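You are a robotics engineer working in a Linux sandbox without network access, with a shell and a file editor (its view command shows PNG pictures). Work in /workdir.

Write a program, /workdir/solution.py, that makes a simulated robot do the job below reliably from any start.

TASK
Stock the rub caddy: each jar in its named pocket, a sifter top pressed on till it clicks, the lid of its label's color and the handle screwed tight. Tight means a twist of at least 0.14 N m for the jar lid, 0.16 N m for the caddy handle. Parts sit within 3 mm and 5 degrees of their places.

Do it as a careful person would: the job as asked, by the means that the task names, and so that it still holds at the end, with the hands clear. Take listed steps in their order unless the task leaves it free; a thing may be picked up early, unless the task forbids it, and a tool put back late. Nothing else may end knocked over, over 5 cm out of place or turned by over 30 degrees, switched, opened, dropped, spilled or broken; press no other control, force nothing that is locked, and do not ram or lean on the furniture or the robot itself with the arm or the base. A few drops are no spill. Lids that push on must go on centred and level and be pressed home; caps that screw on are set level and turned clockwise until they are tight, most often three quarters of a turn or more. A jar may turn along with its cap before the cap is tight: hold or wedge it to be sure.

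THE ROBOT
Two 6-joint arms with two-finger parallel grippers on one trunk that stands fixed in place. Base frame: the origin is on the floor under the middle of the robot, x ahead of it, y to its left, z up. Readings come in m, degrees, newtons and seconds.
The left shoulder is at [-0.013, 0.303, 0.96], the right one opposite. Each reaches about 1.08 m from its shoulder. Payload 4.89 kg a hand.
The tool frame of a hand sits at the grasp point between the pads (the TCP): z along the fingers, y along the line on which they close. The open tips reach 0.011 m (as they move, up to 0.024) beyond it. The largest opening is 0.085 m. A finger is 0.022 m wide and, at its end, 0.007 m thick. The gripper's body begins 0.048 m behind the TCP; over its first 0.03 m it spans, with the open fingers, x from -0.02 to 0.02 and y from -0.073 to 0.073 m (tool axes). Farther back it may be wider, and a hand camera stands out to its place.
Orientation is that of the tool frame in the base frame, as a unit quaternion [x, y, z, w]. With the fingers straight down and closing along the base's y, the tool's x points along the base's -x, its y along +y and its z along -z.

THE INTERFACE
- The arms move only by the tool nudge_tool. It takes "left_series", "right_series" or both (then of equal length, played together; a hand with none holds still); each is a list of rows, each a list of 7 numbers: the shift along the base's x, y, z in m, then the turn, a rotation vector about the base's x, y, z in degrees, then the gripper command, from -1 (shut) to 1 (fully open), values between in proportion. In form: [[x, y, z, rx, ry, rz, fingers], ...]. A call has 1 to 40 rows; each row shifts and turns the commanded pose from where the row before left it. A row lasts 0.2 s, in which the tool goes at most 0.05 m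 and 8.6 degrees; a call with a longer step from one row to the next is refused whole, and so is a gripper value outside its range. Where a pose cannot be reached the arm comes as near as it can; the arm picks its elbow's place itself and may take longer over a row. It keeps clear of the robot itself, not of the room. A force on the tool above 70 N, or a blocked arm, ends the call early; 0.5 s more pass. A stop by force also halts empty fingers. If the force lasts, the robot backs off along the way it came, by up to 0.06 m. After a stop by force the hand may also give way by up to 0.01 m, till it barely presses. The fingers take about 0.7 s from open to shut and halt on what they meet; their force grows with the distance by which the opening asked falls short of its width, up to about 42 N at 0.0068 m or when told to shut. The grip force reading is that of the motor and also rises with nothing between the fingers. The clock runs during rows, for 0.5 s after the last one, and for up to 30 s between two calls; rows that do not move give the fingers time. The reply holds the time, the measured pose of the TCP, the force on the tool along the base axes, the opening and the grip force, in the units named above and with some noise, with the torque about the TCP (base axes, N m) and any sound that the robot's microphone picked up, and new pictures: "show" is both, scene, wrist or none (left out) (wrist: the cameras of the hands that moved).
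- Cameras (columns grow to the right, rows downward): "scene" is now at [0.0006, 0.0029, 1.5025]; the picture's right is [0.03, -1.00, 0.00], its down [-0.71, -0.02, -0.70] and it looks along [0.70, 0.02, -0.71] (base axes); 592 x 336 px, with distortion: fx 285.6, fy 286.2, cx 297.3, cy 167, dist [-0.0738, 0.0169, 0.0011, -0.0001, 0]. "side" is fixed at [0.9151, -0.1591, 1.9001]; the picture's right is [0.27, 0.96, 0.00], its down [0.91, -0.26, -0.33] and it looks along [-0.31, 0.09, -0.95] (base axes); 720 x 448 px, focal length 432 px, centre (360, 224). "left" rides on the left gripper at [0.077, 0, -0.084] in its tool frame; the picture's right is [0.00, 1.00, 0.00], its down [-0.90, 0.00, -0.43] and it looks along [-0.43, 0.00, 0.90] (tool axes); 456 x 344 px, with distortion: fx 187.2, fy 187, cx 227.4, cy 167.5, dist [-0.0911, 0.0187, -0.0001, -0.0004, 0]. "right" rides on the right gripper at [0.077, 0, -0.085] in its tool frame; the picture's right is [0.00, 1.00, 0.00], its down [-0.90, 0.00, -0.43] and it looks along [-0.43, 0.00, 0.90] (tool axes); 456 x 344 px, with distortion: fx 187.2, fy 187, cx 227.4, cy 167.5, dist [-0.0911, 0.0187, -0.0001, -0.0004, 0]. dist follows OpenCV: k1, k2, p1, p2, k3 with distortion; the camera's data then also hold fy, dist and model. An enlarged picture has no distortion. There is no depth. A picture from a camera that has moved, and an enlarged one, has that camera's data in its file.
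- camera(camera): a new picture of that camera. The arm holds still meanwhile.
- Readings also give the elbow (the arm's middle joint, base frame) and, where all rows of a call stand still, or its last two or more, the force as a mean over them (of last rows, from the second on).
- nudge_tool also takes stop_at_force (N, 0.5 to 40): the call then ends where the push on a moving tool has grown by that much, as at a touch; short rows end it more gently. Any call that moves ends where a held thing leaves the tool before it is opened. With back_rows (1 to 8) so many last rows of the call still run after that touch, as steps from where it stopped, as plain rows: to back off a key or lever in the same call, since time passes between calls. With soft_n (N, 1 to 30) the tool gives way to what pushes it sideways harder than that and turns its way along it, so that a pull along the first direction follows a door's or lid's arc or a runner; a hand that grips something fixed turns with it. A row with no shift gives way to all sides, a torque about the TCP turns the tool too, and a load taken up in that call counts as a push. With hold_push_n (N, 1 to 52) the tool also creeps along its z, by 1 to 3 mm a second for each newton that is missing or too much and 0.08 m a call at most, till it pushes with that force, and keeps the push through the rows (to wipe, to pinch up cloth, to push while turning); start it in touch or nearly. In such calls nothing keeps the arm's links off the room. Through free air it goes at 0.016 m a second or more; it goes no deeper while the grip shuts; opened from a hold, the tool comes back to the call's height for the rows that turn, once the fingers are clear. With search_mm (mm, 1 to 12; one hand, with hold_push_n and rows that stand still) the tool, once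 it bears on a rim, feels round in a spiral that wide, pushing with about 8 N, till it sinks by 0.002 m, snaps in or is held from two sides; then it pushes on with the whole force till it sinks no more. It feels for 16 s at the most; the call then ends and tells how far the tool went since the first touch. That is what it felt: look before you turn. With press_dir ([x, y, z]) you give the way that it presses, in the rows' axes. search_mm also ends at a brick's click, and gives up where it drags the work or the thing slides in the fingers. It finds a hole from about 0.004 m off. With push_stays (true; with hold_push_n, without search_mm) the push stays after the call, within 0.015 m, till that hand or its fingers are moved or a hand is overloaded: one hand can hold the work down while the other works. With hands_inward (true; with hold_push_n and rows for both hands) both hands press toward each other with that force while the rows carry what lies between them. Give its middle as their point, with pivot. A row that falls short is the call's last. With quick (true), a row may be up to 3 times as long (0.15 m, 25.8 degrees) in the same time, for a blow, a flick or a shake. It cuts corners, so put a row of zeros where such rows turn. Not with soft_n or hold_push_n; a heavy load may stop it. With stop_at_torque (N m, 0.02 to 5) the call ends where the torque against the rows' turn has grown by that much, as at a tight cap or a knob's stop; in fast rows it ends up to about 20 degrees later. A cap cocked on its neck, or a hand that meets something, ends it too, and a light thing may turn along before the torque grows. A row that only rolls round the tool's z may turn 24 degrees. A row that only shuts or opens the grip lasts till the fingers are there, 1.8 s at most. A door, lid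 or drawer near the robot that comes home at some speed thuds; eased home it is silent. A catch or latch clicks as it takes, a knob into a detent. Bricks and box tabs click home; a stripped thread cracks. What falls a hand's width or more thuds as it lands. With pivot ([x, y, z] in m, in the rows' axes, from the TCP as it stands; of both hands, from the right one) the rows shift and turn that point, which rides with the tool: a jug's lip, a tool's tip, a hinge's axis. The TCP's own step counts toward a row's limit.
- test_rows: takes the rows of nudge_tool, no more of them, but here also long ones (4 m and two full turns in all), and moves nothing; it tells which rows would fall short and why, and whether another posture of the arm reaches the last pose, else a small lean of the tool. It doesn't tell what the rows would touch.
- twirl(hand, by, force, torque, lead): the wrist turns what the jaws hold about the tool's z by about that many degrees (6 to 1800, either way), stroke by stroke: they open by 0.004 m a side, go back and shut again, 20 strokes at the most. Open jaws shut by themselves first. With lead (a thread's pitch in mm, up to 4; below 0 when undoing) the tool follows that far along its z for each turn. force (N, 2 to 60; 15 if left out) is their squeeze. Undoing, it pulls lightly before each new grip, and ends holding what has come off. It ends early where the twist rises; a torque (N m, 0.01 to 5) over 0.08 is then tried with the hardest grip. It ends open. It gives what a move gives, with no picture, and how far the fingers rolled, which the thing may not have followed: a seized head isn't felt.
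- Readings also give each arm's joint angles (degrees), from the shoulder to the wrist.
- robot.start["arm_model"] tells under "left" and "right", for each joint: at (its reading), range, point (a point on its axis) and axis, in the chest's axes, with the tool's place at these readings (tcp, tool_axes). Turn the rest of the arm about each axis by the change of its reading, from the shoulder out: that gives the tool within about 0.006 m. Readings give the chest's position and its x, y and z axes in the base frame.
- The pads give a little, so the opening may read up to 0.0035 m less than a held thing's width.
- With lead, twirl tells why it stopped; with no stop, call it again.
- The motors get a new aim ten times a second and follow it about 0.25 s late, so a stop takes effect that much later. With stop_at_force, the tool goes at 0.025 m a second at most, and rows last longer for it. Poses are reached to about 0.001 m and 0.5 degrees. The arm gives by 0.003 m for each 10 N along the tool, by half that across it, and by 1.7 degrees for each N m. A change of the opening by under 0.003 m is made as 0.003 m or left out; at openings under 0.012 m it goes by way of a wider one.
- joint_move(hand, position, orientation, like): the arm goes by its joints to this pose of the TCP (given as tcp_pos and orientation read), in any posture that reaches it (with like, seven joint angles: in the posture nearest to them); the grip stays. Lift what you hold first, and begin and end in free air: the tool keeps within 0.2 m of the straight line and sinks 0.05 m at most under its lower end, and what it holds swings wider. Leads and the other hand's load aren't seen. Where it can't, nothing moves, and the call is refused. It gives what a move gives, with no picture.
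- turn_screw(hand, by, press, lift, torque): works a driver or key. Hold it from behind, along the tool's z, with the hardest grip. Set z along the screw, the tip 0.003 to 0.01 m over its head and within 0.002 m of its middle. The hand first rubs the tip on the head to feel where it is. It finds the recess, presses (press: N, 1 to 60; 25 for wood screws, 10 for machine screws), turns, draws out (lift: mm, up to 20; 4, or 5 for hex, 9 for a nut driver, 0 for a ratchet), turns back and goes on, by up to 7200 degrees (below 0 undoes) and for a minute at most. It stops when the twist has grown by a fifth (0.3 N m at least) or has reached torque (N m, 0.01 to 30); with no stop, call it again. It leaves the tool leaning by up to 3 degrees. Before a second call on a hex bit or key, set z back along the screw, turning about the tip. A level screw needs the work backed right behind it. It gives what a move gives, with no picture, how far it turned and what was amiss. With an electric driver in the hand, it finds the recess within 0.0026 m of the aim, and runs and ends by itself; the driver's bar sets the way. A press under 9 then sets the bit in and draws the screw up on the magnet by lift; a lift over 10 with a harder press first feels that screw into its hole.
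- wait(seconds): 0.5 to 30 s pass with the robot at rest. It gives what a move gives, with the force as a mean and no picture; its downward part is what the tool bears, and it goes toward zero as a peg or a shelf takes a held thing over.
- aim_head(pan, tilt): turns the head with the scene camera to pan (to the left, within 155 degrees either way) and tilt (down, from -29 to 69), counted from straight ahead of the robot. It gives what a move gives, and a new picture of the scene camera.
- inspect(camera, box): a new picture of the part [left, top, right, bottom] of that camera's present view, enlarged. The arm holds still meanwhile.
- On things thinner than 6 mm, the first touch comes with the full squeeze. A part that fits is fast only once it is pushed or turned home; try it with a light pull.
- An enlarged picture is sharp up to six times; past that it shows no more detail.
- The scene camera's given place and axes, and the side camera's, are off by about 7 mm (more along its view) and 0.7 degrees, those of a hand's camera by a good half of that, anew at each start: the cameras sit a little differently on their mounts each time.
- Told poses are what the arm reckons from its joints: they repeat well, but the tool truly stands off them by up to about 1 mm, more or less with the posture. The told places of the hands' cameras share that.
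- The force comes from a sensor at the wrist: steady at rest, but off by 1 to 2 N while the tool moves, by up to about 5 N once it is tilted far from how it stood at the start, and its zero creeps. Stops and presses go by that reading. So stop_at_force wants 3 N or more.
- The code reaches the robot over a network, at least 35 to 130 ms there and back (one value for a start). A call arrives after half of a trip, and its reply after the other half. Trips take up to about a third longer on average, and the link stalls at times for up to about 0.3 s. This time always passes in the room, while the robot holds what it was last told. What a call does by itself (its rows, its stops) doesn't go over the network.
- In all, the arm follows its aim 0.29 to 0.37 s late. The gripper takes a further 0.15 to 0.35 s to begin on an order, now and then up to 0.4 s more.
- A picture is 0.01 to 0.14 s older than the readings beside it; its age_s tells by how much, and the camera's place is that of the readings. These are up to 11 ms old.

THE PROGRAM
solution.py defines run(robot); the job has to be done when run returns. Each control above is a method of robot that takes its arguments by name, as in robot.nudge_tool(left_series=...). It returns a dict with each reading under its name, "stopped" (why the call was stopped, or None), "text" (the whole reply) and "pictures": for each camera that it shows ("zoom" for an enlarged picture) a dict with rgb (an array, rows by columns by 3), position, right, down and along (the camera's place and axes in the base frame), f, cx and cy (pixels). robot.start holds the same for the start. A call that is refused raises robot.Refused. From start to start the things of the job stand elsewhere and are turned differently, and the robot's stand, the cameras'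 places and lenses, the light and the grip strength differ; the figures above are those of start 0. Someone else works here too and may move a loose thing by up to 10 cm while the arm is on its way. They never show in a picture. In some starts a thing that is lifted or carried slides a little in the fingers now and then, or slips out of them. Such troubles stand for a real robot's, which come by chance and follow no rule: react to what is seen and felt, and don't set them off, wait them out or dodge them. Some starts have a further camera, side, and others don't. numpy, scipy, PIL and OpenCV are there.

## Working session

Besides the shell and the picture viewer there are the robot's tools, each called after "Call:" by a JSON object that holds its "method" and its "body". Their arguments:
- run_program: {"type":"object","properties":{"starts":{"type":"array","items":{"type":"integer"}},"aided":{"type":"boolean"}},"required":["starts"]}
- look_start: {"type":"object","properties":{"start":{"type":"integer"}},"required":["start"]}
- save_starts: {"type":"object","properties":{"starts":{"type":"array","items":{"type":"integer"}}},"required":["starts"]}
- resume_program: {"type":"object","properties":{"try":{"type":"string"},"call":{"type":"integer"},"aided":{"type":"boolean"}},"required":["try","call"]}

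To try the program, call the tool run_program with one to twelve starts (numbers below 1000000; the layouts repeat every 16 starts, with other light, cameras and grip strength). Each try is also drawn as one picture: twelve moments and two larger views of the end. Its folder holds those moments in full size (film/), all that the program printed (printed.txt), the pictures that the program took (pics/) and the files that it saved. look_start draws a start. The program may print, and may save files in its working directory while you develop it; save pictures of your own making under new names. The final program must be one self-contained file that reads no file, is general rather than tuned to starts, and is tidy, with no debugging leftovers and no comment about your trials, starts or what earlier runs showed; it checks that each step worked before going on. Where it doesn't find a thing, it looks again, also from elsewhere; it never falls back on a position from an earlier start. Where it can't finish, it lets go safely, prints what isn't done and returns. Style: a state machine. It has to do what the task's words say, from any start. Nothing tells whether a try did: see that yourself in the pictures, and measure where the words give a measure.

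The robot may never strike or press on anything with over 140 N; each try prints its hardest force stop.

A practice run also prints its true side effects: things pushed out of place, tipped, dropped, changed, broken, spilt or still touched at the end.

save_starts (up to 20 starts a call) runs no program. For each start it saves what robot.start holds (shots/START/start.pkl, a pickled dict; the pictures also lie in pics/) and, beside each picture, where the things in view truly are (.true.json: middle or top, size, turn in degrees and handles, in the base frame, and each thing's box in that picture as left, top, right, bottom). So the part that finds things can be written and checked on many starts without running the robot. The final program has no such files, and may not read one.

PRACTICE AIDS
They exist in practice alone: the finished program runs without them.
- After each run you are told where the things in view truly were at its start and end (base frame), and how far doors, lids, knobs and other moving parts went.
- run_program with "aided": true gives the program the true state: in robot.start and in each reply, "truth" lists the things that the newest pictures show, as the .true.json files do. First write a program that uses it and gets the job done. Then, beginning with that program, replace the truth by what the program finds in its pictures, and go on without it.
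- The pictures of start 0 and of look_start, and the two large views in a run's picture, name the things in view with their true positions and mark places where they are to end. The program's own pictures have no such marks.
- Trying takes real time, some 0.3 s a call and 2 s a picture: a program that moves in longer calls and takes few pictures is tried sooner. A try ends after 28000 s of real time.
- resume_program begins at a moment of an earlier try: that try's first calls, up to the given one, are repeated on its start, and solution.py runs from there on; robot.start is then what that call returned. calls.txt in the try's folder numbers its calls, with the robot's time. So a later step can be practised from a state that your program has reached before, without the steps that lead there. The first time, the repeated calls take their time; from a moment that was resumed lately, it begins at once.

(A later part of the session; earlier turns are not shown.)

```bash
cd /workdir/dev/src; cat c_see.py
```

```text
# ---------------------------------------------------------------------------------------------- seeing

# Colours as soft bounds (none, full, full, none) on hue, saturation and value.
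ANY = (-2.0, -1.0, 400.0, 401.0)
PALETTE = {
    "red": ((-25, -12, 12, 19), (0.42, 0.56, 2, 3), (0.12, 0.20, 2, 3)),
    "yellow": ((32, 39, 58, 68), (0.58, 0.70, 2, 3), (0.18, 0.28, 2, 3)),
    "green": ((75, 92, 150, 170), (0.24, 0.36, 2, 3), (0.12, 0.20, 2, 3)),
    "blue": ((195, 207, 235, 250), (0.28, 0.42, 2, 3), (0.14, 0.22, 2, 3)),
    "wood": ((19, 26, 42, 50), (0.28, 0.38, 0.68, 0.80), (0.20, 0.32, 2, 3)),
    "brown": ((8, 14, 28, 33), (0.28, 0.42, 0.78, 0.90), (0.04, 0.09, 0.70, 0.88)),
    "white": (ANY, (-2, -1, 0.24, 0.36), (0.32, 0.44, 2, 3)),
    "grey": (ANY, (-2, -1, 0.26, 0.42), ANY),
    "dark": (ANY, ANY, (-2, -1, 0.28, 0.42)),
}


def likeness(rgb, colour):
    """How much each pixel has that colour, from 0 to 1."""
    hue, saturation, value = cv2.split(cv2.cvtColor(rgb, cv2.COLOR_RGB2HSV))
    channels = (np.where(hue > 300, hue - 360, hue), saturation, value)
    return np.prod([np.interp(channel, bounds, (0, 1, 1, 0)) for channel, bounds in zip(channels, PALETTE[colour])],
                   axis=0).astype(np.float32)


class View:
    """A picture without distortion, and the camera that took it. mount corrects the camera's told place."""

    def __init__(self, picture, mount=np.zeros(6)):
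        rgb = np.asarray(picture["rgb"], np.float32)[..., :3] / 255
        self.told = np.array(picture["position"], float), np.column_stack([picture[key] for key in ("right", "down", "along")])
        self.f, self.centre = picture["f"], np.array([picture["cx"], picture["cy"]]) - 0.5
        self.blind = np.zeros(rgb.shape[:2], np.uint8)
        if picture.get("dist") is not None:
            told = np.array([[self.f, 0, self.centre[0]], [0, picture.get("fy", self.f), self.centre[1]], [0, 0, 1]])
            size = np.round(1.5 * np.array(rgb.shape[1::-1])).astype(int)
            self.f, self.centre = 1.33 * self.f, 1.5 * self.centre
            plain = np.array([[self.f, 0, self.centre[0]], [0, self.f, self.centre[1]], [0, 0, 1]])
            columns, rows = cv2.initUndistortRectifyMap(told, np.array(picture["dist"], float), None, plain, tuple(size), cv2.CV_32FC1)
            self.blind = cv2.remap(self.blind, columns, rows, cv2.INTER_NEAREST, borderValue=1)
            rgb = np.clip(cv2.remap(rgb, columns, rows, cv2.INTER_CUBIC), 0, 1)
        self.rgb = cv2.GaussianBlur(rgb, (0, 0), 0.6)
        self.blind[[0, -1], :] = self.blind[:, [0, -1]] = 1
        self.maps = {}
        self.remount(mount)

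    def remount(self, mount):
        self.mount = mount
        self.position = self.told[0] + self.told[1] @ mount[:3]
        self.axes = self.told[1] @ cv2.Rodrigues(np.array(mount[3:]))[0]

    def map(self, colour):
        if colour not in self.maps:
            self.maps[colour] = likeness(self.rgb, colour)
        return self.maps[colour]

    def depth(self, points):
        return (points - self.position) @ self.axes[:, 2]

    def project(self, points):
        local = (points - self.position) @ self.axes
        return self.centre + self.f * local[..., :2] / np.maximum(local[..., 2:], 0.01)

    def drop(self, pixels, height):
        """The points at that height which these pixels show."""
        flat = (np.asarray(pixels, float) - self.centre) / self.f
        rays = flat @ self.axes[:, :2].T + self.axes[:, 2]
        return self.position + rays * ((height - self.position[2]) / np.minimum(rays[..., 2:], -0.05))

    def sample(self, image, pixels, beyond=0):
        grid = np.clip(pixels, -9999, 9999).astype(np.float32).reshape(-1, 1, 2) if pixels.ndim < 3 else pixels.astype(np.float32)
        values = cv2.remap(image, grid, None, cv2.INTER_LINEAR, borderValue=beyond)
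        return values.reshape(pixels.shape[:-1] + image.shape[2:])

    def paint(self, hulls, mask=None, grow=0.0):
        """A mask of the convex hulls of these sets of points."""
        mask = np.zeros_like(self.blind) if mask is None else mask
        for points in hulls:
            if self.depth(points).max() > 0.02:
                corners = cv2.convexHull(np.round(16 * self.project(points)).astype(np.int32))
                cv2.fillConvexPoly(mask, corners, 1, shift=4)
                if grow:
                    margin = round(2 * grow * self.f / max(0.05, self.depth(points).mean()))
                    cv2.polylines(mask, [corners], True, 1, max(1, margin), shift=4)
        return mask

    def without(self, things):
        """The same view, blind where these things are."""
        view = copy.copy(self)
        view.blind = self.paint([hull for thing in things for hull in hulls_of(thing)], self.blind.copy(), 0.002)
        return view

    def towards(self, thing, others):
        """The same view, blind to those of the others that stand between the camera and the thing."""
        spine = thing.spine()[:, None]
        sight = spine + np.linspace(0.1, 1.0, 19)[:, None] * (self.position - spine)
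        return self.without([other for other in others if other.gap(thing.middle) > 0.003 and other.gap(sight).min() < thing.radius])


@dataclass
class Patch:
    """A convex piece of a thing that shows in one colour. A flat one is seen only from the side that it faces."""
    colour: str
    points: np.ndarray
    facing: tuple = None


def ring(radius, height, x=0.0, y=0.0, count=32):
    angles = np.arange(count) * 2 * np.pi / count
    return np.column_stack([x + radius * np.cos(angles), y + radius * np.sin(angles), np.full(count, height)])


def block(xs, ys, zs):
    return np.array(list(itertools.product(xs, ys, zs)), float)


def turned_piece(colour, profile):
    return Patch(colour, np.vstack([ring(radius, height) for radius, height in profile]))


def caddy_patches():
    (half_length, half_width, _), top = CADDY_SIZE / 2, CADDY_SIZE[2]
    patches = [Patch("wood", block((-half_length, half_length), (-half_width, half_width), (0.0, top))),
               Patch("grey", np.vstack([ring(STUD_RADIUS, height, 0.0, POCKET_ACROSS, 16) for height in (top, top + STUD_HEIGHT)]))]
    for along in POCKET_ALONG:
        span = (along - NAME_HALF_LENGTH, along + NAME_HALF_LENGTH)
        patches.append(Patch("white", block(span, NAME_ACROSS, (top,)), (0, 0, 1)))
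    return patches


def jar_patches(colour):
    label = block((LABEL_OUT,), (-LABEL_HALF_WIDTH, LABEL_HALF_WIDTH), LABEL_SPAN)
    return [Patch(colour, label @ turn(yaw).T, tuple(heading(yaw))) for yaw in (0, 90, 180, 270)]


def sifter_patches():
    holes = [np.zeros(3)] + [HOLE_RING * heading(angle) for angle in range(0, 360, 60)]
    return ([turned_piece("white", SIFTER_PROFILE)]
            + [Patch("dark", ring(HOLE_RADIUS, SIFTER_HEIGHT, x, y, 12), (0, 0, 1)) for x, y, _ in holes])


def patches_of(thing):
    if thing.kind == "handle":
        return [turned_piece("brown", piece) for piece in HANDLE_PIECES]
    if thing.kind == "lid":
        return [turned_piece(thing.colour, LID_PROFILE)]
    return jar_patches(thing.colour) if thing.kind == "jar" else sifter_patches() if thing.kind == "sifter" else caddy_patches()


def shown(view, thing):
    """The patches of the thing that are turned to the camera and large enough to be made out."""
    def shows(patch):
        points = thing.point(patch.points)
        sight = view.position - points.mean(axis=0)
        return (view.depth(points).min() > 0.02 and np.ptp(view.project(points), axis=0).max() > 8
                and (patch.facing is None or thing.axes @ patch.facing @ sight > 0.22 * np.linalg.norm(sight)))
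    return [patch for patch in patches_of(thing) if shows(patch)]


class Outline:
    """Points on the edges of a thing's patches, where one view shows them."""

    def __init__(self, view, thing):
        self.view = view
        patches = shown(view, thing)
        sight = (view.position - thing.middle) @ thing.axes
        grazing = thing.kind in ("sifter", "lid") and thing.upright and sight[2] < 0.4 * np.linalg.norm(sight)
        projected = [view.project(thing.point(patch.points)).astype(np.float32) for patch in patches]
        orders = [cv2.convexHull(pixels, returnPoints=False)[:, 0] for pixels in projected]
        points, normals, colours = [np.zeros((0, 3))], [np.zeros((0, 2))], []
        for patch, pixels, order in zip(patches, projected, orders):
            order = np.r_[order, order[0]]
            sides = np.diff(pixels[order], axis=0)
            way = np.r_[0, np.cumsum(np.linalg.norm(sides, axis=1))]
            count = int(np.clip(way[-1] / 4, 8, 160 if thing.kind == "caddy" else 80))
            stops = (np.arange(count) + 0.5) * way[-1] / count
            on_edge = np.column_stack([np.interp(stops, way, patch.points[order, axis]) for axis in range(3)])
            outward = sides[np.searchsorted(way, stops) - 1] @ [[0, -1], [1, 0]]
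            keep = np.ones(count, bool)
            if grazing and patch.facing is None:
                # Seen at a grazing angle, a cap's top mirrors the room: its near rim is surer than its far one.
                nearness = on_edge @ heading(bearing(sight))
                far = (on_edge[:, 2] > 0.85 * thing.length) & (nearness < 0)
                keep = ~far | (nearness < -0.6 * thing.radius) & (thing.kind == "lid")
                on_edge[far] -= 2 * np.outer(nearness[far], heading(bearing(sight)))
                outward[far] = np.diff(view.project(thing.spine()[[0, -1]]), axis=0)
            for other, other_pixels, other_order in zip(patches, projected, orders):
                if other is not patch and other.colour == patch.colour and other.facing is None:
                    keep &= [cv2.pointPolygonTest(other_pixels[other_order], tuple(pixel), True) < -1.5
                             for pixel in view.project(thing.point(on_edge))]
            points.append(on_edge[keep])
            normals.append((outward / np.linalg.norm(outward, axis=1, keepdims=True))[keep])
            colours += [patch.colour] * int(keep.sum())
        self.points, self.normals, self.colours = np.vstack(points), np.vstack(normals), np.array(colours)
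        self.pixels = view.project(thing.point(self.points))
        self.scale = view.f / max(0.03, float(view.depth(thing.middle)))       # pixels to the metre
        self.band = float(np.clip(0.0012 * self.scale, 1.5, 4.0))

    def likeness(self, pixels):
        """How much the pixels (a row for each edge point) have the colour of their edge's patch."""
        values = np.zeros(pixels.shape[:-1], np.float32)
        for colour in set(self.colours):
            values[self.colours == colour] = self.view.sample(self.view.map(colour), pixels[self.colours == colour])
        return values

    def best_shift(self, reach):
        """The shift in the picture that suits the outline best, and how well it does."""
        step = max(1.0, self.band * 0.7, reach * self.scale / 14)
        count = math.ceil(reach * self.scale / step)
        shifts = step * block(range(-count, count + 1), range(-count, count + 1), (0,))[:, :2]
        at, out = self.pixels[:, None] + shifts, 1.2 * max(self.band, step) * self.normals[:, None]
        merit = ((self.likeness(at - out) - self.likeness(at + out)) * (self.view.sample(self.view.blind, at, 1) == 0)).sum(axis=0)
        merit *= 1 - 0.1 * (np.linalg.norm(shifts, axis=1) / (count * step + 1)) ** 2
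        return shifts[np.argmax(merit)], float(merit.max())

    def find_edges(self, reach):
        """Look across the outline for the true edges: sets where they are and how much each counts."""
        view, side = self.view, round(2 * self.band)
        count = round(2 * max(1.5, reach * self.scale))
        offsets = 0.5 * np.arange(-count - 2 * side, count + 2 * side + 1)
        across = self.pixels[:, None] + offsets[:, None] * self.normals[:, None]
        like = cv2.blur(self.likeness(across), (2 * (side // 2) + 1, 1))
        slope = np.linalg.norm(np.gradient(view.sample(view.rgb, across), axis=1), axis=2)
        middle = np.arange(2 * side, len(offsets) - 2 * side)
        contrast = (0.25 + 0.75 * like[:, middle - side - 1]) * (1.0 - 0.7 * like[:, middle + side + 1])
        merit = np.sqrt(slope[:, middle]) * contrast * (1 - 0.3 * (offsets[middle] / offsets[middle[-1]]) ** 2)
        best = merit.argmax(axis=1)[:, None]
        peak = middle[best] + np.arange(-3, 4)
        steep = np.take_along_axis(slope, peak, axis=1)
        share = np.maximum(steep - 0.5 * steep.max(axis=1, keepdims=True), 1e-9)
        self.edges = self.pixels + ((share * offsets[peak]).sum(axis=1) / share.sum(axis=1))[:, None] * self.normals
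        self.seen = view.sample(view.blind, across[:, [middle[0] - side, len(offsets) // 2, middle[-1] + side]], 1).max(axis=1) == 0
        self.weights = self.seen * np.take_along_axis(contrast, best, axis=1)[:, 0] * np.clip(steep.max(axis=1) / 0.02, 0, 1)

    def misses(self, thing):
        """How far the thing's edges lie off those that were found, in pixels."""
        return ((self.view.project(thing.point(self.points)) - self.edges) * self.normals).sum(axis=1)


def fit(views, guess, leeway, reach=0.008, turns=(0.0,), pivot=None, mount_leeway=None):
    """Move the guess till its edges lie on those of the views.

    leeway is how far it may well be off: sideways, up, in yaw and in pitch. With mount_leeway (place, angle) the
    camera's mount is fitted too. The result's score is the share of its visible edges that are borne out.
    """
    pivot = np.array([0.0, 0.0, guess.length / 2]) if pivot is None else pivot
    spread = np.r_[leeway[0], leeway, np.repeat(mount_leeway, 3) if mount_leeway else []]
    free = np.flatnonzero(spread)
    mount = views[0].mount

    def state(values):
        change = np.zeros(len(spread))
        change[free] = values * spread[free]
        spin = change[3] * (guess.kind == "sifter" and guess.upright)
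        thing = replace(guess, yaw=guess.yaw + change[3] - spin, pitch=guess.pitch + change[4], spin=guess.spin + spin)
        thing.at = guess.point(pivot) + change[:3] - thing.axes @ pivot
        for view in views if mount_leeway else ():
            view.remount(mount + change[5:])
        return thing

    def solve(values, outlines, tolerance):
        def misses(trial):
            thing = state(trial)
            return np.concatenate([outline.misses(thing) / max(0.6, tolerance * outline.scale) for outline in outlines])
        now = misses(values)
        slopes = np.column_stack([(misses(values + 0.01 * unit) - now) / 0.01 for unit in np.eye(len(values))])
        # Neighbouring edge points err alike, so a view counts for no more than a few dozen of them.
        weights = np.concatenate([outline.weights * min(1.0, 40 / (outline.weights.sum() + 1)) for outline in outlines])
        step = np.zeros(len(values))
        for _ in range(8):
            weighed = slopes.T * weights / (1 + (now + slopes @ step) ** 2)
            step = np.linalg.solve(weighed @ slopes + np.eye(len(values)), -weighed @ now - values)
        return values + step

    def outlines_at(values):
        outlines = [Outline(view, state(values)) for view in views]
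        return [outline for outline in outlines if len(outline.points)]

    best = (-1.0, None, [])
    for yaw in turns:
        values = np.where(free == 3, yaw / max(spread[3], 1e-9), 0.0)
        outlines, merit = outlines_at(values), 0.0
        for outline in outlines:
            shift, gain = outline.best_shift(reach)
            outline.edges, outline.weights = outline.pixels + shift, np.full(len(outline.points), max(gain, 0.0) / len(outline.points))
            merit += gain
        best = max(best, (merit, values, outlines), key=lambda entry: entry[0])
    _, values, outlines = best
    if not outlines:
        return replace(guess, score=0.0)
    values = solve(values, outlines, 0.002)
    for span in np.geomspace(min(0.007, 0.06 * guess.radius + 0.003), 0.001, 5):
        outlines = outlines_at(values)
        if not outlines:
            return replace(guess, score=0.0)
        for outline in outlines:
            outline.find_edges(span)
        values = solve(values, outlines, span / 3)
    thing = state(values)
    borne_out = sum(((abs(outline.misses(thing)) < max(1.0, 0.0006 * outline.scale)) & (outline.weights > 0.28)).sum() for outline in outlines)
    thing.score = float(borne_out / max(30, sum(outline.seen.sum() for outline in outlines)))
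    return thing


def hand_hulls(opening):
    """The fingers, their links and the palm as sets of points in the tool frame."""
    tip, half = tip_length(opening), opening / 2
    hulls = [block((-0.036, 0.036), (-0.05, 0.05), (-0.075, -0.058))]
    for side in (-1, 1):
        hulls.append(block((-0.011, 0.011), (side * half, side * (half + 0.008)), (tip - 0.038, tip)))
        hulls.append(np.vstack([block((-0.014, 0.014), (side * half, side * (half + 0.022)), (tip - 0.036,)),
                                block((-0.008, 0.008), (side * (half + 0.012),), (tip - 0.018,)),
                                block((-0.020, 0.020), (side * 0.006, side * 0.074), (-0.062,))]))
    return hulls


def hulls_of(thing):
    """Convex sets of points that cover the thing."""
    return [thing.point(np.vstack([ring(half_x, bottom, count=16), ring(half_x, top, count=16)]) if is_round
                        else block((-half_x, half_x), (-half_y, half_y), (bottom, top)))
            for is_round, half_x, half_y, bottom, top in SOLIDS[thing.kind]]
```

```bash
cd /workdir/dev/src; cat c_eyes.py
```

```text
def caddy_places(view, count=3):
    """Where the view shows a bar of pale wood of the caddy's size on a darker ground, the likeliest first."""
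    cell, height = 0.006, COUNTER + 0.7 * CADDY_SIZE[2]
    xs, ys = np.arange(-0.3, 1.4, cell), np.arange(-1.3, 1.3, cell)
    ground = np.stack([*np.meshgrid(xs, ys), np.full((len(ys), len(xs)), height)], axis=-1)
    pixels = view.project(ground)
    in_view = (view.sample(view.blind, pixels, 1) == 0) & (view.depth(ground) > 0.05)
    wood = view.sample(view.map("wood"), pixels) * in_view
    shifts = cell * np.stack(np.meshgrid(np.arange(-42, 43), np.arange(-42, 43)), axis=-1)
    yaws, merits = np.arange(0.0, 180.0, 4.0), []
    for yaw in yaws:
        beyond = (abs(shifts @ turn(yaw)[:2, :2]) - CADDY_SIZE[:2] / 2).max(axis=-1)
        inside, around = beyond < 0, (beyond > 0.02) & (beyond < 0.055)
        merits.append(cv2.filter2D(wood, -1, inside / inside.sum() - 1.5 * around / around.sum(), borderType=cv2.BORDER_CONSTANT))
    best, turned, places = np.max(merits, axis=0), np.argmax(merits, axis=0), []
    while len(places) < count and best.max() > 0.12:
        row, column = np.unravel_index(best.argmax(), best.shape)
        places.append(Thing("caddy", np.array([xs[column], ys[row], COUNTER]), yaws[turned[row, column]], score=float(best.max())))
        cv2.circle(best, (int(column), int(row)), 25, 0, -1)
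    return places


def caddy_either_way(view, guess):
    """Fit the caddy, whichever way round it stands, to a view whose camera may be well off its told place."""
    caddy = max((fit([view], replace(guess, yaw=guess.yaw + flip), (0.03, 0.01, 6.0, 0.0), 0.04, np.arange(-9.0, 10.0, 3.0))
                 for flip in (0.0, 180.0)), key=lambda thing: thing.score)
    sight = caddy.middle - view.position
    return replace(caddy, at=caddy.at + sight * (COUNTER - caddy.at[2]) / sight[2])


def zoom_box(picture, at, radius, shift=np.zeros(3)):
    """The part of a camera's picture that shows a ball of this radius; the camera sits off its told place by shift."""
    local = np.array([(at - picture["position"]) @ picture[key] for key in ("right", "down", "along")]) - shift
    depth = max(local[2], 0.03)
    flat = np.clip(local[:2] / depth, -1.5, 1.5)
    k1, k2 = (0.0, 0.0) if picture.get("dist") is None else picture["dist"][:2]
    centre = [picture["cx"], picture["cy"]] + picture["f"] * flat * (1 + k1 * (flat @ flat) + k2 * (flat @ flat) ** 2)
    size = np.array(picture["rgb"].shape[1::-1])
    half = size / 2 * np.clip(2 * radius * math.sqrt(1 + flat @ flat) * picture["f"] / depth / size[1], 1 / 6, 0.9)
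    centre = np.clip(centre, half, size - half)
    return [int(edge) for edge in np.r_[np.ceil(centre - half), np.floor(centre + half)]]


def word_likeness(view, thing, corner, along, down):
    """How much the print on a rectangle of the thing looks like each of the names; all 0 if like none."""
    columns, rows = np.meshgrid(np.linspace(0, 1, 160), np.linspace(0, 1, 48))
    pixels = view.project(thing.point(corner + columns[..., None] * along + rows[..., None] * down))
    if view.sample(view.blind, pixels, 1).any():
        return np.zeros(len(NAMES))
    colours = view.sample(view.rgb, pixels)
    paper = np.median(np.vstack([colours[0], colours[-1]]), axis=0)

    def cropped(ink):
        rows, columns = (np.flatnonzero(ink.max(axis=axis) > 0.5 * np.percentile(ink, 98)) for axis in (1, 0))
        ink = cv2.resize(ink[rows[0]:rows[-1] + 1, columns[0]:columns[-1] + 1], (96, 24), interpolation=cv2.INTER_AREA)
        return cv2.GaussianBlur(ink, (0, 0), 1.6).ravel()

    seen = cropped(np.linalg.norm(colours - paper, axis=2) + 1e-6 * columns.astype(np.float32))
    printed = [cv2.putText(np.zeros((90, 420), np.float32), name, (10, 65), cv2.FONT_HERSHEY_SIMPLEX, 2.2, 1.0, 8) for name in NAMES]
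    likenesses = np.array([np.corrcoef(seen, cropped(word))[0, 1] for word in printed])
    return likenesses * (likenesses.max() > 0.4)


def read_tag(view, caddy, pocket):
    half, (near, far) = NAME_HALF_LENGTH - 0.0015, NAME_ACROSS
    corner = np.array([POCKET_ALONG[pocket] - half, far - 0.0015, CADDY_SIZE[2]])
    return word_likeness(view, caddy, corner, np.array([2 * half, 0.0, 0.0]), np.array([0.0, near - far + 0.003, 0.0]))


def read_label(view, jar):
    """How much the first word on the jar's labels looks like each of the names."""
    likenesses, half = np.zeros(len(NAMES)), LABEL_HALF_WIDTH - 0.001
    sight = view.position - jar.middle
    for yaw in (0, 90, 180, 270):
        frontal = jar.axes @ heading(yaw) @ sight / np.linalg.norm(sight)
        if frontal > 0.3:
            corner = LABEL_OUT * heading(yaw) + half * heading(yaw - 90) + 0.066 * UP
            likenesses += frontal * word_likeness(view, jar, corner, 2 * half * heading(yaw + 90), -0.016 * UP)
    return likenesses


def blobs(view, mask, least, most):
    """The pixels of each blob of the mask whose area, were it on the counter, lies between least and most."""
    mask = cv2.morphologyEx((mask & (view.blind == 0)).astype(np.uint8), cv2.MORPH_CLOSE, np.ones((3, 3), np.uint8))
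    count, labels, stats, centres = cv2.connectedComponentsWithStats(mask)
    for label in range(1, count):
        place = view.drop(centres[label], COUNTER + 0.02)
        if least < stats[label, cv2.CC_STAT_AREA] * (view.depth(place) / view.f) ** 2 < most and flat_distance(place, view.position) < 0.5:
            yield np.argwhere(labels == label)[:, ::-1].astype(float)


def centred(kind, middle, yaw, pitch, colour=""):
    thing = Thing(kind, middle, yaw, pitch, colour)
    return replace(thing, at=middle - thing.axes[:, 2] * thing.length / 2)


def swung(thing, angle, height):
    """The thing turned about the vertical through the point of its axis at that height."""
    turned = replace(thing, yaw=thing.yaw + angle)
    return replace(turned, at=thing.point(height * UP) - height * turned.axes[:, 2])


def handle_guesses(view):
    brown = view.map("brown") > 0.5
    wide = cv2.getStructuringElement(cv2.MORPH_ELLIPSE, (round(0.045 * view.f / (view.position[2] - COUNTER)),) * 2)
    furniture = cv2.morphologyEx(cv2.medianBlur(brown.astype(np.uint8), 5), cv2.MORPH_OPEN, wide)
    for pixels in blobs(view, brown & (cv2.dilate(furniture, np.ones((5, 5), np.uint8)) == 0), 0.0005, 0.005):
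        points = view.drop(pixels, COUNTER + HANDLE_RADIUS)
        middle = points.mean(axis=0)
        axis = np.linalg.svd(points - middle, full_matrices=False)[2][0]
        low, high = np.percentile((points - middle) @ axis, [0.5, 99.5])
        places = [(low + high) / 2] if high - low > 0.122 else [low + HANDLE_LENGTH / 2, high - HANDLE_LENGTH / 2]
        if 0.04 < high - low < 0.16:
            yield [centred("handle", middle + place * axis, bearing(axis) + flip, 90.0) for place in places for flip in (0, 180)]


def guesses(view, kind, colour, fallen):
    """For each blob that may be such a part, the ways in which the part could stand there or, if fallen, lie."""
    if kind == "handle":
        yield from handle_guesses(view)
        return
    least, most = {"jar": (0.0001, 0.003), "lid": (0.0005, 0.004), "sifter": (0.0002, 0.003)}[kind]
    for pixels in blobs(view, view.map(colour or "white") > 0.5, least, most):
        def place(height):
            return view.drop(pixels.mean(axis=0), COUNTER + height)
        blank = Thing(kind, np.zeros(3))
        away = bearing(place(0.0) - view.position)
        if kind == "jar":
            label = np.mean(LABEL_SPAN)
            ways = [Thing(kind, place(label) - label * UP + 0.02 * heading(away), away, colour=colour)]
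        else:
            ways = [centred(kind, place(blank.length / 2), away, 0.0, colour)]
        if fallen and kind != "sifter":
            ways.append(centred(kind, place(2 * blank.radius) - blank.radius * UP if kind == "jar" else place(blank.radius), away, 90.0, colour))
        yield ways


def settle(views, guess, reach, rough=False):
    """Fit a loose part. A rough guess is tried in all its turns."""
    turns = (0.0,)
    if guess.kind == "sifter" and not guess.lying:
        turns = HOLE_TURNS
    elif rough and guess.kind == "jar":
        turns = np.arange(-45.0, 45.0, 15.0)
    elif rough and guess.lying and guess.kind != "handle":
        turns = np.arange(-180.0, 180.0, 20.0)
    leeway = (0.01, 0.004 if guess.lying else 0.002, 0.0 if guess.kind == "lid" and not guess.lying else 30.0)
    thing = fit(views, centred(guess.kind, guess.middle, guess.yaw, 90.0 * round(guess.pitch / 90), guess.colour), (*leeway, 0.0), reach, turns)
    if thing.lying and thing.score < 0.75:
        thing = max(thing, fit(views, guess, (*leeway, 4.0), reach, turns), key=lambda way: way.score)
    if thing.lying and thing.kind != "handle":
        # Another thing may pass for a part on its side, the more so if that may lean.
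        thing.score *= 0.9 - 0.015 * abs(abs(thing.pitch) - 90)
    return thing


def fill(view, thing):
    """The share of the thing's coloured faces that shows their colour; None if too little of them is in view."""
    patches = [patch for patch in shown(view, thing) if patch.colour != "dark"]
    corners = [thing.point(patch.points) for patch in patches]
    whole = sum(cv2.contourArea(cv2.convexHull(view.project(points).astype(np.float32))) for points in corners)
    mask = (view.paint(corners) > 0) & (view.blind == 0)
    return float(view.map(patches[0].colour)[mask].mean()) if mask.sum() > max(40, 0.6 * whole) else None


def best_of(found, wanted, views, fixed):
    """The best borne out of the found parts, as many of each (kind, colour) as are wanted."""
    def merit(thing):
        shares = [share for share in (fill(view.towards(thing, found + fixed), thing) for view in views) if share is not None]
        return thing.score * min(1.0, np.mean(shares or [0.5]) / 0.55)

    chosen = []
    for worth, _, thing in sorted(((merit(thing), -index, thing) for index, thing in enumerate(found)), reverse=True):
        same = [other for other in chosen if (other.kind, other.colour) == (thing.kind, thing.colour)]
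        if worth > 0.4 and len(same) < wanted.count((thing.kind, thing.colour)) and all(other.gap(thing.middle) > 0.003 for other in chosen):
            chosen.append(thing)
    return chosen


class Eyes:
    """Takes the pictures and finds the things in them."""

    def __init__(self, robot):
        self.robot = robot
        self.mounts = {}                 # for each hand, how its camera sits off its told place
        self.lenses = {}                 # for each hand, a whole picture and the tool's pose at that time
        self.tag_words = np.zeros((len(POCKET_ALONG), len(NAMES)))
        self.jar_words = {colour: np.zeros(len(NAMES)) for colour in COLOURS}

    def pocket_name(self, pocket):
        return NAMES[linear_sum_assignment(-self.tag_words)[1][pocket]]

    def pocket_colour(self, pocket):
        """The colour of the label that bears this pocket's name."""
        colours = linear_sum_assignment(-np.array([self.jar_words[colour] for colour in COLOURS]).T)[1]
        return COLOURS[colours[NAMES.index(self.pocket_name(pocket))]]

    # ------------------------------------------------------------------ pictures

    def look(self, hand, at=None, radius=0.0):
        """A view of the hand's camera, enlarged round a point if one is given, and blind to the hand itself."""
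        tool, axes = hand.measured()
        mount = self.mounts.get(hand.side, np.zeros(6))
        if at is None:
            picture = self.robot.camera(camera=hand.side)["pictures"][hand.side]
            self.lenses[hand.side] = picture, tool, axes
        else:
            whole, tool_then, axes_then = self.lenses[hand.side]
            box = zoom_box(whole, tool_then + axes_then @ ((at - tool) @ axes), radius, mount[:3])
            picture = self.robot.inspect(camera=hand.side, box=box)["pictures"]["zoom"]
        view = View(picture, mount)
        view.paint([tool + hull @ axes.T for hull in hand_hulls(hand.width + 0.003)], view.blind, 0.001)
        return view

    # ------------------------------------------------------------------ the caddy

    def caddy_from_head(self):
        """The things that the head camera may take for the caddy, each fitted to an enlarged picture."""
        picture = self.robot.camera(camera="scene")["pictures"]["scene"]
        seen = []
        for place in caddy_places(View(picture)):
            if 0.35 < flat_distance(place.at, np.zeros(3)) < 1.25:
                close = self.robot.inspect(camera="scene", box=zoom_box(picture, place.middle, 0.16))["pictures"]["zoom"]
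                seen.append(caddy_either_way(View(close), place))
                if seen[-1].score > 0.5:
                    break
        return seen

    def caddy_near(self, hand, guess):
        """The caddy, if the hand's camera shows it near the guess; else None."""
        view = self.look(hand)
        places = [guess] + [place for place in caddy_places(view, 2) if flat_distance(place.at, guess.at) < 0.15]
        for place in places:
            caddy = caddy_either_way(view, place)
            if caddy.score > 0.4:
                return caddy
        return None

    def look_along(self, hand, caddy, hide):
        """A whole view, and close views of the two halves of the caddy."""
        views = [self.look(hand)] + [self.look(hand, caddy.point([along, 0.0, 0.025]), 0.075) for along in (-0.095, 0.095)]
        return [view.without(hide) for view in views]

    def calibrate(self, side, views, guess):
        """Fit the caddy and the camera's mount to views from several poses; the caddy, or None if it is not there."""
        wide = views[::3]
        caddy = fit(wide, guess, (0.02, 0.0, 5.0, 0.0), 0.03, (-3.0, 0.0, 3.0), mount_leeway=(0.006, 0.008))
        for view in views:
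            view.remount(wide[0].mount)
        caddy = fit(views, caddy, (0.02, 0.0, 5.0, 0.0), 0.004, mount_leeway=(0.006, 0.008))
        if caddy.score < 0.55:
            return None
        self.mounts[side] = views[0].mount
        for view in views:
            self.tag_words += [read_tag(view, caddy, pocket) for pocket in range(len(POCKET_ALONG))]
        return caddy

    def caddy_in(self, view, caddy):
        """The caddy where it was or, failing that, wherever the view shows it; None if it does not."""
        leeway = (0.01, 0.0, 3.0, 0.0)
        seen = fit([view], caddy, leeway, 0.012)
        if seen.score < 0.55:
            places = [replace(place, yaw=caddy.yaw + wrap(place.yaw - caddy.yaw, 180.0)) for place in caddy_places(view, 2)]
            seen = max([seen] + [fit([view], place, leeway, 0.03, np.arange(-9.0, 10.0, 3.0)) for place in places], key=lambda thing: thing.score)
        return seen if seen.score > 0.4 else None

    # ------------------------------------------------------------------ the loose parts

    def scan(self, hand, view, wanted, known, fixed, fallen):
        """The parts of the wanted (kind, colour) that the view shows. Each new one gets a close look."""
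        found = []
        for kind, colour in sorted(set(wanted), key=lambda want: want[0] != "lid"):
            # The caddy's tags and its shaded wood could be taken for a sifter or the handle, a seated jar for a loose one.
            for ways in guesses(view.without(thing for thing in fixed if thing.kind != "caddy" or not colour), kind, colour, fallen):
                if any(thing.score > 0.8 and thing.gap(way.middle) < 0.003 and thing.kind != kind for thing in found for way in ways):
                    continue
                ways = [way for way in (settle([view.towards(way, fixed)], way, 0.012, rough=True) for way in ways) if way.score > 0.3]
                if not ways:
                    continue
                best = max(ways, key=lambda way: way.score)
                same = [thing for thing in known + found if (thing.kind, thing.colour) == (kind, colour) and thing.score > 0.8
                        and np.linalg.norm(thing.middle - best.middle) < 0.006 and abs(wrap(thing.yaw - best.yaw, 90.0)) < 6 + 90 * (kind in ("lid", "sifter"))]
                found += same[:1] or self.close_look(hand, ways, fixed, 0.005)
        return found

    def close_look(self, hand, ways, others, reach):
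        """The way in which a part lies, of those that are guessed, as a list that is empty if none is borne out."""
        best = max(ways, key=lambda way: way.score)
        view = self.look(hand, best.middle, max(0.042, 0.65 * best.length)).towards(best, others)
        thing = max((settle([view], way, reach) for way in ways), key=lambda way: way.score)
        if thing.kind == "jar" and thing.lying:
            turned = max((swung(thing, angle, np.mean(LABEL_SPAN)) for angle in (0, 90, 180, 270)), key=lambda jar: read_label(view, jar).max())
            thing = settle([view], turned, 0.003)
        thing.score *= min(1.0, (fill(view, thing) or 0.3) / 0.55)
        if thing.score < 0.45:
            return []
        if thing.kind == "jar":
            self.jar_words[thing.colour] += read_label(view, thing)
        if thing.upright and abs(thing.at[2] - COUNTER) < 0.0025:
            sight = thing.middle - view.position
            thing.at = thing.at + sight * (COUNTER - thing.at[2]) / sight[2]
        return [thing]

    def any_gone(self, hand, things, fixed):
        """Whether the hand's camera shows the place of any of the things empty."""
        view = self.look(hand)
        shares = [fill(view.towards(thing, things + fixed), thing) for thing in things if flat_distance(thing.at, view.position) < 0.3]
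        return any(share is not None and share < 0.25 for share in shares)

    def measure(self, hand, part, others):
        """The loose part as a close look shows it, or None if it is not there."""
        ways = [part, swung(part, 180.0, part.length / 2)] if part.kind == "handle" else [part]
        return next(iter(self.close_look(hand, ways, others, 0.012)), None)

    # ------------------------------------------------------------------ held and seated parts

    def measure_grip(self, hand, held, grip):
        """The grip as the hand's camera shows it, or None."""
        tool, axes = hand.measured()
        pads = (tool + 0.012 * axes[:, 2] - held.at) @ held.axes * UP
        spots = [held.point(0.02 * UP), held.point(0.1 * UP)] if held.kind == "handle" else [held.middle]
        views = [self.look(hand, spot, 0.04 if held.kind in ("jar", "handle") else 0.03) for spot in spots]
        leeway = (0.003, 0.003, 30.0 if held.kind == "sifter" else 0.5, 5.0)
        pitches = (0.0, -5.0, 5.0, -10.0, 10.0) if held.kind == "handle" else (0.0,)
        seen = None
        for pitch in pitches:
            guess = replace(held, pitch=held.pitch + pitch)
            guess.at = held.point(pads) - guess.axes @ pads
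            other = fit(views, guess, leeway, 0.008, HOLE_TURNS if held.kind == "sifter" else (0.0,), pads)
            seen = other if seen is None or other.score > seen.score else seen
            if seen.score > 0.75:
                break
        if seen.score < 0.45:
            return None
        return replace(grip, offset=(seen.at - tool) @ axes, lean=grip.lean + held.pitch - seen.pitch)

    def measure_caddy(self, hand, caddy, near, hide):
        """The caddy as it is seen round the point near, or None."""
        whole = self.look(hand).without(hide)
        seen = self.caddy_in(whole, caddy)
        if seen is None:
            return None
        close = self.look(hand, seen.point((near - caddy.at) @ caddy.axes), 0.06).without(hide)
        return fit([whole, close], seen, (0.003, 0.0015, 1.0, 0.0), 0.003)

    def measure_seated(self, hand, seat, others):
        """The part that should be at seat, as it is seen; None if it is not there. A cap may sit askew."""
        view = self.look(hand, seat.middle, max(0.04, 0.55 * seat.length)).towards(seat, others)
        leeway = (0.003, 0.002, {"jar": 3.0, "sifter": 30.0}.get(seat.kind, 0.0))
        turns = HOLE_TURNS if seat.kind == "sifter" else (0.0,)
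        seen = fit([view], seat, (*leeway, 0.0), 0.008, turns)
        if seat.kind in ("sifter", "lid") and seen.score < 0.9:
            askew = max((fit([view], replace(seat, yaw=hand.pose.yaw, pitch=pitch), (*leeway, 5.0), 0.008, turns)
                         for pitch in (-8.0, 8.0)), key=lambda thing: thing.score)
            seen = askew if askew.score > seen.score + 0.15 else seen
        return seen if seen.score > 0.45 else None
```

```bash
cd /workdir/dev/src; sed -n 1,300p d_job.py
```

```text
# ---------------------------------------------------------------------------------------------- the job

TRAVEL_FLOOR = COUNTER + 0.140       # nothing that is carried hangs lower than this
DOWN = [0.0, 0.0, -1.0]
TIGHT = 0.26                         # N m; the sensor's scatter leaves this well over what is asked
PUSH = 7.0                           # N, down on a lid or the handle while it is turned
STIFFNESS = 1500.0                   # N/m, of the arm under such a push
RESTS_ON = {"sifter": "jar", "lid": "sifter"}
MOST_SETBACKS = 7.0                  # a step is given up after so many
MOST_TURNING = {"lid": 1000.0, "handle": 2400.0}
# Where a part's bottom is, above its seat, when it first meets what it goes on and when it is well on it.
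MEETS = {"jar": 0.024, "sifter": 0.007, "lid": 0.016, "handle": 0.014}
ENTERED = {"jar": 0.003, "sifter": 0.004, "lid": 0.009, "handle": 0.009}
# Where the hands look from: (ahead, to the left) of the caddy, and their swing.
NEAR_LOOKS = [(-0.06, -0.17, 0.0), (-0.15, 0.0, 0.0), (-0.06, 0.17, 0.0)]
FAR_LOOKS = [(-0.20, -0.38, -15.0), (0.0, -0.30, -10.0), (-0.26, -0.10, 0.0), (0.02, 0.0, 0.0), (0.0, 0.30, 10.0), (-0.20, 0.34, 15.0)]
# Shifts of the aim (ahead, to the left) for tries after the first.
AIM_SHIFTS = 0.0014 * np.array([(0, 0), (0, 0), (0, 1), (0, -1), (1, 0), (-1, 0), (1, 1.5), (1, -1.5), (-1, 1.5), (-1, -1.5)])


@dataclass(eq=False)
class Step:
    kind: str
    pocket: int
    done: bool = False
    setbacks: float = 0.0


class Job:
    """The state machine. Each state is a method that returns the next one."""

    def __init__(self, robot):
        self.robot = robot
        self.hands = {side: Hand(robot, side) for side in SIDES}
        self.eyes = Eyes(robot)
        self.steps = [Step(kind, pocket) for kind in ("jar", "sifter", "lid") for pocket in range(4)] + [Step("handle", 0)]
        self.hand = None                 # the hand at work; the other one is parked
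        self.caddy = None
        self.loose = []                  # the parts that lie about
        self.area = None                 # outline of the part of the counter that they came from
        self.step = self.part = self.plan = self.grip = self.goal = None
        self.aims = 0                    # tries at seating the held part
        self.clicks = 0                  # as they stood when the held part was taken
        self.fast = False                # whether it has clicked or been screwed home
        self.fresh = False               # whether the counter has been surveyed since a part was last taken
        self.fallen = False              # whether parts may have fallen over

    def run(self):
        state = self.find_caddy
        while state:
            state = state()

    # ------------------------------------------------------------------ bookkeeping

    def title(self, step):
        return "the handle" if step.kind == "handle" else f"the {step.kind} of pocket {self.eyes.pocket_name(step.pocket)}"

    def say(self, text):
        print(f"[{max(hand.reply['t'] for hand in self.hands.values()):5.0f} s] {text}")

    def setback(self, text, weight=1.0):
        self.step.setbacks += weight
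        self.say(f"{self.title(self.step)}: {text}")

    def want(self, step):
        """The kind and colour of the step's part."""
        return step.kind, self.eyes.pocket_colour(step.pocket) if step.kind in ("jar", "lid") else ""

    def seat(self, step):
        return replace(seat_of(self.caddy, step.kind, step.pocket), colour=self.want(step)[1])

    def seated(self):
        return [self.seat(step) for step in self.steps if step.done]

    def fixed(self):
        return [self.caddy] + self.seated()

    def obstacles(self, without=None):
        return self.fixed() + [thing for thing in self.loose if thing is not without]

    def tall_things(self):
        """What may hide a piece of the caddy."""
        return self.seated() + [thing for thing in self.loose if thing.kind == "jar"]

    def held(self):
        """The part in the fingers."""
        pose = self.hand.pose
        return replace(self.part, at=self.hand.point(self.grip.offset), yaw=pose.yaw, pitch=pose.tilt - self.grip.lean, spin=0.0)

    def open_steps(self):
        """The steps that are due: those of the earliest kind that can still be tried."""
        for kind in ("jar", "sifter", "lid", "handle"):
            ready = {step.pocket for step in self.steps if step.kind == RESTS_ON.get(kind) and step.done}
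            steps = [step for step in self.steps if step.kind == kind and not step.done and step.setbacks < MOST_SETBACKS
                     and (kind not in RESTS_ON or step.pocket in ready)]
            if steps:
                return steps
        return []

    def parts_for(self, step):
        return [thing for thing in self.loose if (thing.kind, thing.colour) == self.want(step)]

    def on_area(self, thing):
        return all(cv2.pointPolygonTest(self.area, tuple(map(float, end[:2])), True) > 0.0 for end in thing.spine()[[0, -1]])

    def free_places(self, thing):
        """Places of the counter to leave a thing at, the handiest first."""
        middle = np.mean(self.area, axis=0)
        places = np.array([[*(middle + shift), COUNTER] for shift in itertools.product(np.arange(-0.4, 0.41, 0.025), repeat=2)
                           if cv2.pointPolygonTest(self.area, tuple(map(float, middle + shift)), True) > 0.015])
        room = np.min([other.gap(places + 0.005 * UP) for other in self.obstacles(thing)], axis=0)
        rank = np.linalg.norm(places[:, :2] - middle, axis=1) - 4 * np.minimum(room, 0.085)
        return [places[index] for index in np.argsort(rank) if room[index] > 0.04][:40]

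    # ------------------------------------------------------------------ moves that several states share

    def park(self, hand):
        place = arm_base(hand.side) + [0.30, 0.0, 0.31]
        hand.travel(Pose(place, 0.0, 0.0), place[2])

    def use(self, side):
        if self.hand is not self.hands[side]:
            if self.hand:
                self.park(self.hand)
            self.hand = self.hands[side]
        return self.hand

    def calibrate(self, hand):
        """Look at the caddy from three sides, to learn how the hand's camera sits. False if it is not seen."""
        if hand.side not in self.eyes.mounts:
            views = []
            for pose in calibration_poses(hand.side, self.caddy):
                hand.travel(pose, COUNTER + 0.2, opening=FULL_OPENING)
                views += self.eyes.look_along(hand, self.caddy, self.tall_things())
            self.caddy = self.eyes.calibrate(hand.side, views, self.caddy) or self.caddy
        return hand.side in self.eyes.mounts

    def follow_caddy(self, view):
        """Whether the view shows that the caddy has been moved; its new place is kept."""
        seen = self.eyes.caddy_in(view, self.caddy)
        moved = seen is not None and (flat_distance(seen.at, self.caddy.at) > 0.005 or abs(wrap(seen.yaw - self.caddy.yaw)) > 2.0)
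        self.caddy = seen if moved else self.caddy
        return moved

    def carry(self, pose):
        """Take the held part to pose, over everything on the counter. False if it is lost on the way."""
        hangs = max(0.03, float(np.linalg.norm(self.grip.offset)))
        arrived = self.hand.travel(pose, TRAVEL_FLOOR + hangs)
        return arrived and self.holding()

    def holding(self):
        return abs(self.hand.width - self.grip.width) < 0.005

    def let_go(self):
        for room in (LEAVING_ROOM, TAKING_ROOM, 2 * TAKING_ROOM):
            if abs(self.hand.grip(self.grip.width + room) - self.hand.opening) < 0.003 and self.hand.read("gripper_force") < 8:
                break
        self.hand.sync()

    def rise(self, height):
        self.hand.travel(self.hand.pose.shifted(height * UP), 0.0)

    # ------------------------------------------------------------------ states

    def find_caddy(self):
        """Look for the caddy with the head, and make sure of it with a hand's camera."""
        for hand in self.hands.values():
            self.park(hand)
        doubtful = []
        for pan, tilt in ((None, None), (0, 35), (35, 42), (-35, 42)):
            if pan is not None:
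                self.robot.aim_head(pan=pan, tilt=tilt)
            for guess in self.eyes.caddy_from_head():
                if guess.score < 0.4:
                    doubtful.append(guess)
                elif self.make_sure_of(guess):
                    return self.survey
        if any(self.make_sure_of(guess) for guess in sorted(doubtful, key=lambda guess: -guess.score)[:2]):
            return self.survey
        self.say("the caddy is nowhere to be seen")
        return self.finish

    def make_sure_of(self, guess):
        """Whether a hand's camera bears out that the caddy stands there."""
        side, pose = overlook(guess, -0.12, 0.0, 0.0, None)
        hand = self.use(side)
        hand.travel(pose, pose.at[2])
        self.caddy = self.eyes.caddy_near(hand, guess)
        if self.caddy and self.calibrate(hand):
            return True
        self.park(hand)
        return False

    def survey(self):
        """Look over the counter round the caddy and list the loose parts; look farther while any is missing."""
        wanted = [self.want(step) for step in self.steps if not step.done]
        views, found, order = [], [], -1 if self.hand.side == "left" else 1
        for place in NEAR_LOOKS[::order] + FAR_LOOKS[::-order]:
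            side, pose = overlook(self.caddy, *place, self.hand.side)
            hand = self.use(side)
            self.calibrate(hand)
            hand.travel(pose, pose.at[2], opening=FULL_OPENING)
            views.append(self.eyes.look(hand))
            self.follow_caddy(views[-1].without(self.tall_things()))
            found += self.eyes.scan(hand, views[-1], wanted, self.loose + found, self.fixed(), self.fallen or place in FAR_LOOKS)
            parts = best_of(found, wanted, views, self.fixed())
            if len(views) >= len(NEAR_LOOKS) and sum(part.score > 0.65 for part in parts) == len(wanted):
                break
        self.loose, self.fresh = parts, True
        if self.area is None:
            corners = self.caddy.point(np.array(list(itertools.product((-0.5, 0.5), (-0.5, 0.5), (0,)))) * CADDY_SIZE)
            points = np.vstack([corners] + [thing.middle for thing in self.loose])[:, :2]
            self.area = cv2.convexHull(points.astype(np.float32))[:, 0]
        return self.choose

    def choose(self):
        """Pick the next carry."""
        steps = self.open_steps()
        if not steps:
            return self.finish
        if not any(step.done for step in self.steps) and self.plan_clearing(steps[0]):
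            return self.fetch
        pairs = [(step, part) for step in steps for part in self.parts_for(step)]
        if not pairs:
            self.step = steps[0]
            self.setback("not found, looking again", 2.0)
            return self.survey
        for relay in (False, True):
            options = []
            for step, part in pairs:
                if step.kind == "sifter" and step is not pairs[0][0] and not relay and options:
                    break
                plan = self.plan_for(step, part, relay)
                if plan:
                    switch = 0.4 * (self.hand.side != plan.side)
                    options.append((plan.cost + switch + step.setbacks, len(options), step, part, plan))
            if options:
                self.step, self.part, self.plan = min(options)[2:]
                return self.fetch
        self.step = pairs[0][0]
        self.setback("the hands cannot get at it", 2.5)
        return self.survey

    def plan_for(self, step, part, relay):
        goal, obstacles = self.seat(step), self.obstacles(part)
        if not relay:
            return plan_seating(part, goal, obstacles)
        upside_down = abs(part.pitch) > 120
        return plan_shifting(part, self.free_places(part), obstacles,
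                             lambda there: self.on_area(there) and (upside_down or plan_seating(there, goal, obstacles)))

    def plan_clearing(self, step):
        """Plan to move a part that the jars would shut in, while the caddy is still empty."""
        for part in self.loose:
            if part.kind == "jar" or flat_distance(part.middle, self.caddy.at) > 0.33 or step.setbacks > 2:
                continue
            shut_in = [self.caddy] + [self.seat(other) for other in self.steps if other.kind != "handle"]
            if not reachable(part, shut_in):
                plan = plan_shifting(part, self.free_places(part), self.obstacles(part),
                                     lambda there: self.on_area(there) and reachable(there, shut_in))
                if plan:
                    self.step, self.part, self.plan = step, part, plan
                    return True
        return False

    def fetch(self):
        """Go to the part, measure it from close by, and take it."""
        plan, part = self.plan, self.part
        hand = self.use(plan.side)
        self.calibrate(hand)
        opening = plan.grip.width + TAKING_ROOM
        hover = plan.pick.shifted((0.058 if part.kind == "jar" else 0.045) * UP)
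        above = replace(hover, at=np.array([*hover.at[:2], TRAVEL_FLOOR + 0.06]))
        hand.travel(above, above.at[2], opening=opening)
        if self.eyes.any_gone(hand, [part] if self.fresh else self.loose, self.fixed()):
            self.setback("something has been moved", 0.5)
            return self.survey
        if not hand.travel(hover, 0.0):
            self.setback("the hand met something on its way")
            return self.survey
        seen = self.eyes.measure(hand, part, self.obstacles(part))
        if seen is None:
            self.setback("the part is not where it was")
            return self.survey
        turned = wrap(seen.yaw - part.yaw) if part.lying else wrap(seen.yaw - part.yaw, 90.0) * (part.kind == "jar")
        moved = np.linalg.norm(seen.spine() - part.spine(), axis=1).max()
        part.at, part.yaw, part.pitch = seen.at, seen.yaw, seen.pitch
        if moved > 0.006 or abs(turned) > 10.0:
            self.step.setbacks += 0.5
            return self.choose
        pick, self.grip = grasp(part, plan.pick.yaw + turned, plan.pick.tilt, plan.spot)
        hand.travel(pick.shifted((hand.pose.at[2] - pick.at[2] - 0.01) * UP), 0.0)
        if not hand.move(pick, step=0.005, stop_at_force=7):
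            self.setback("the fingers met something on the way down")
            self.rise(0.06)
            return self.survey
        hand.grip(SHUT)
        if not self.holding():
            self.setback(f"the fingers closed to {hand.width * 1000:.0f} mm")
```

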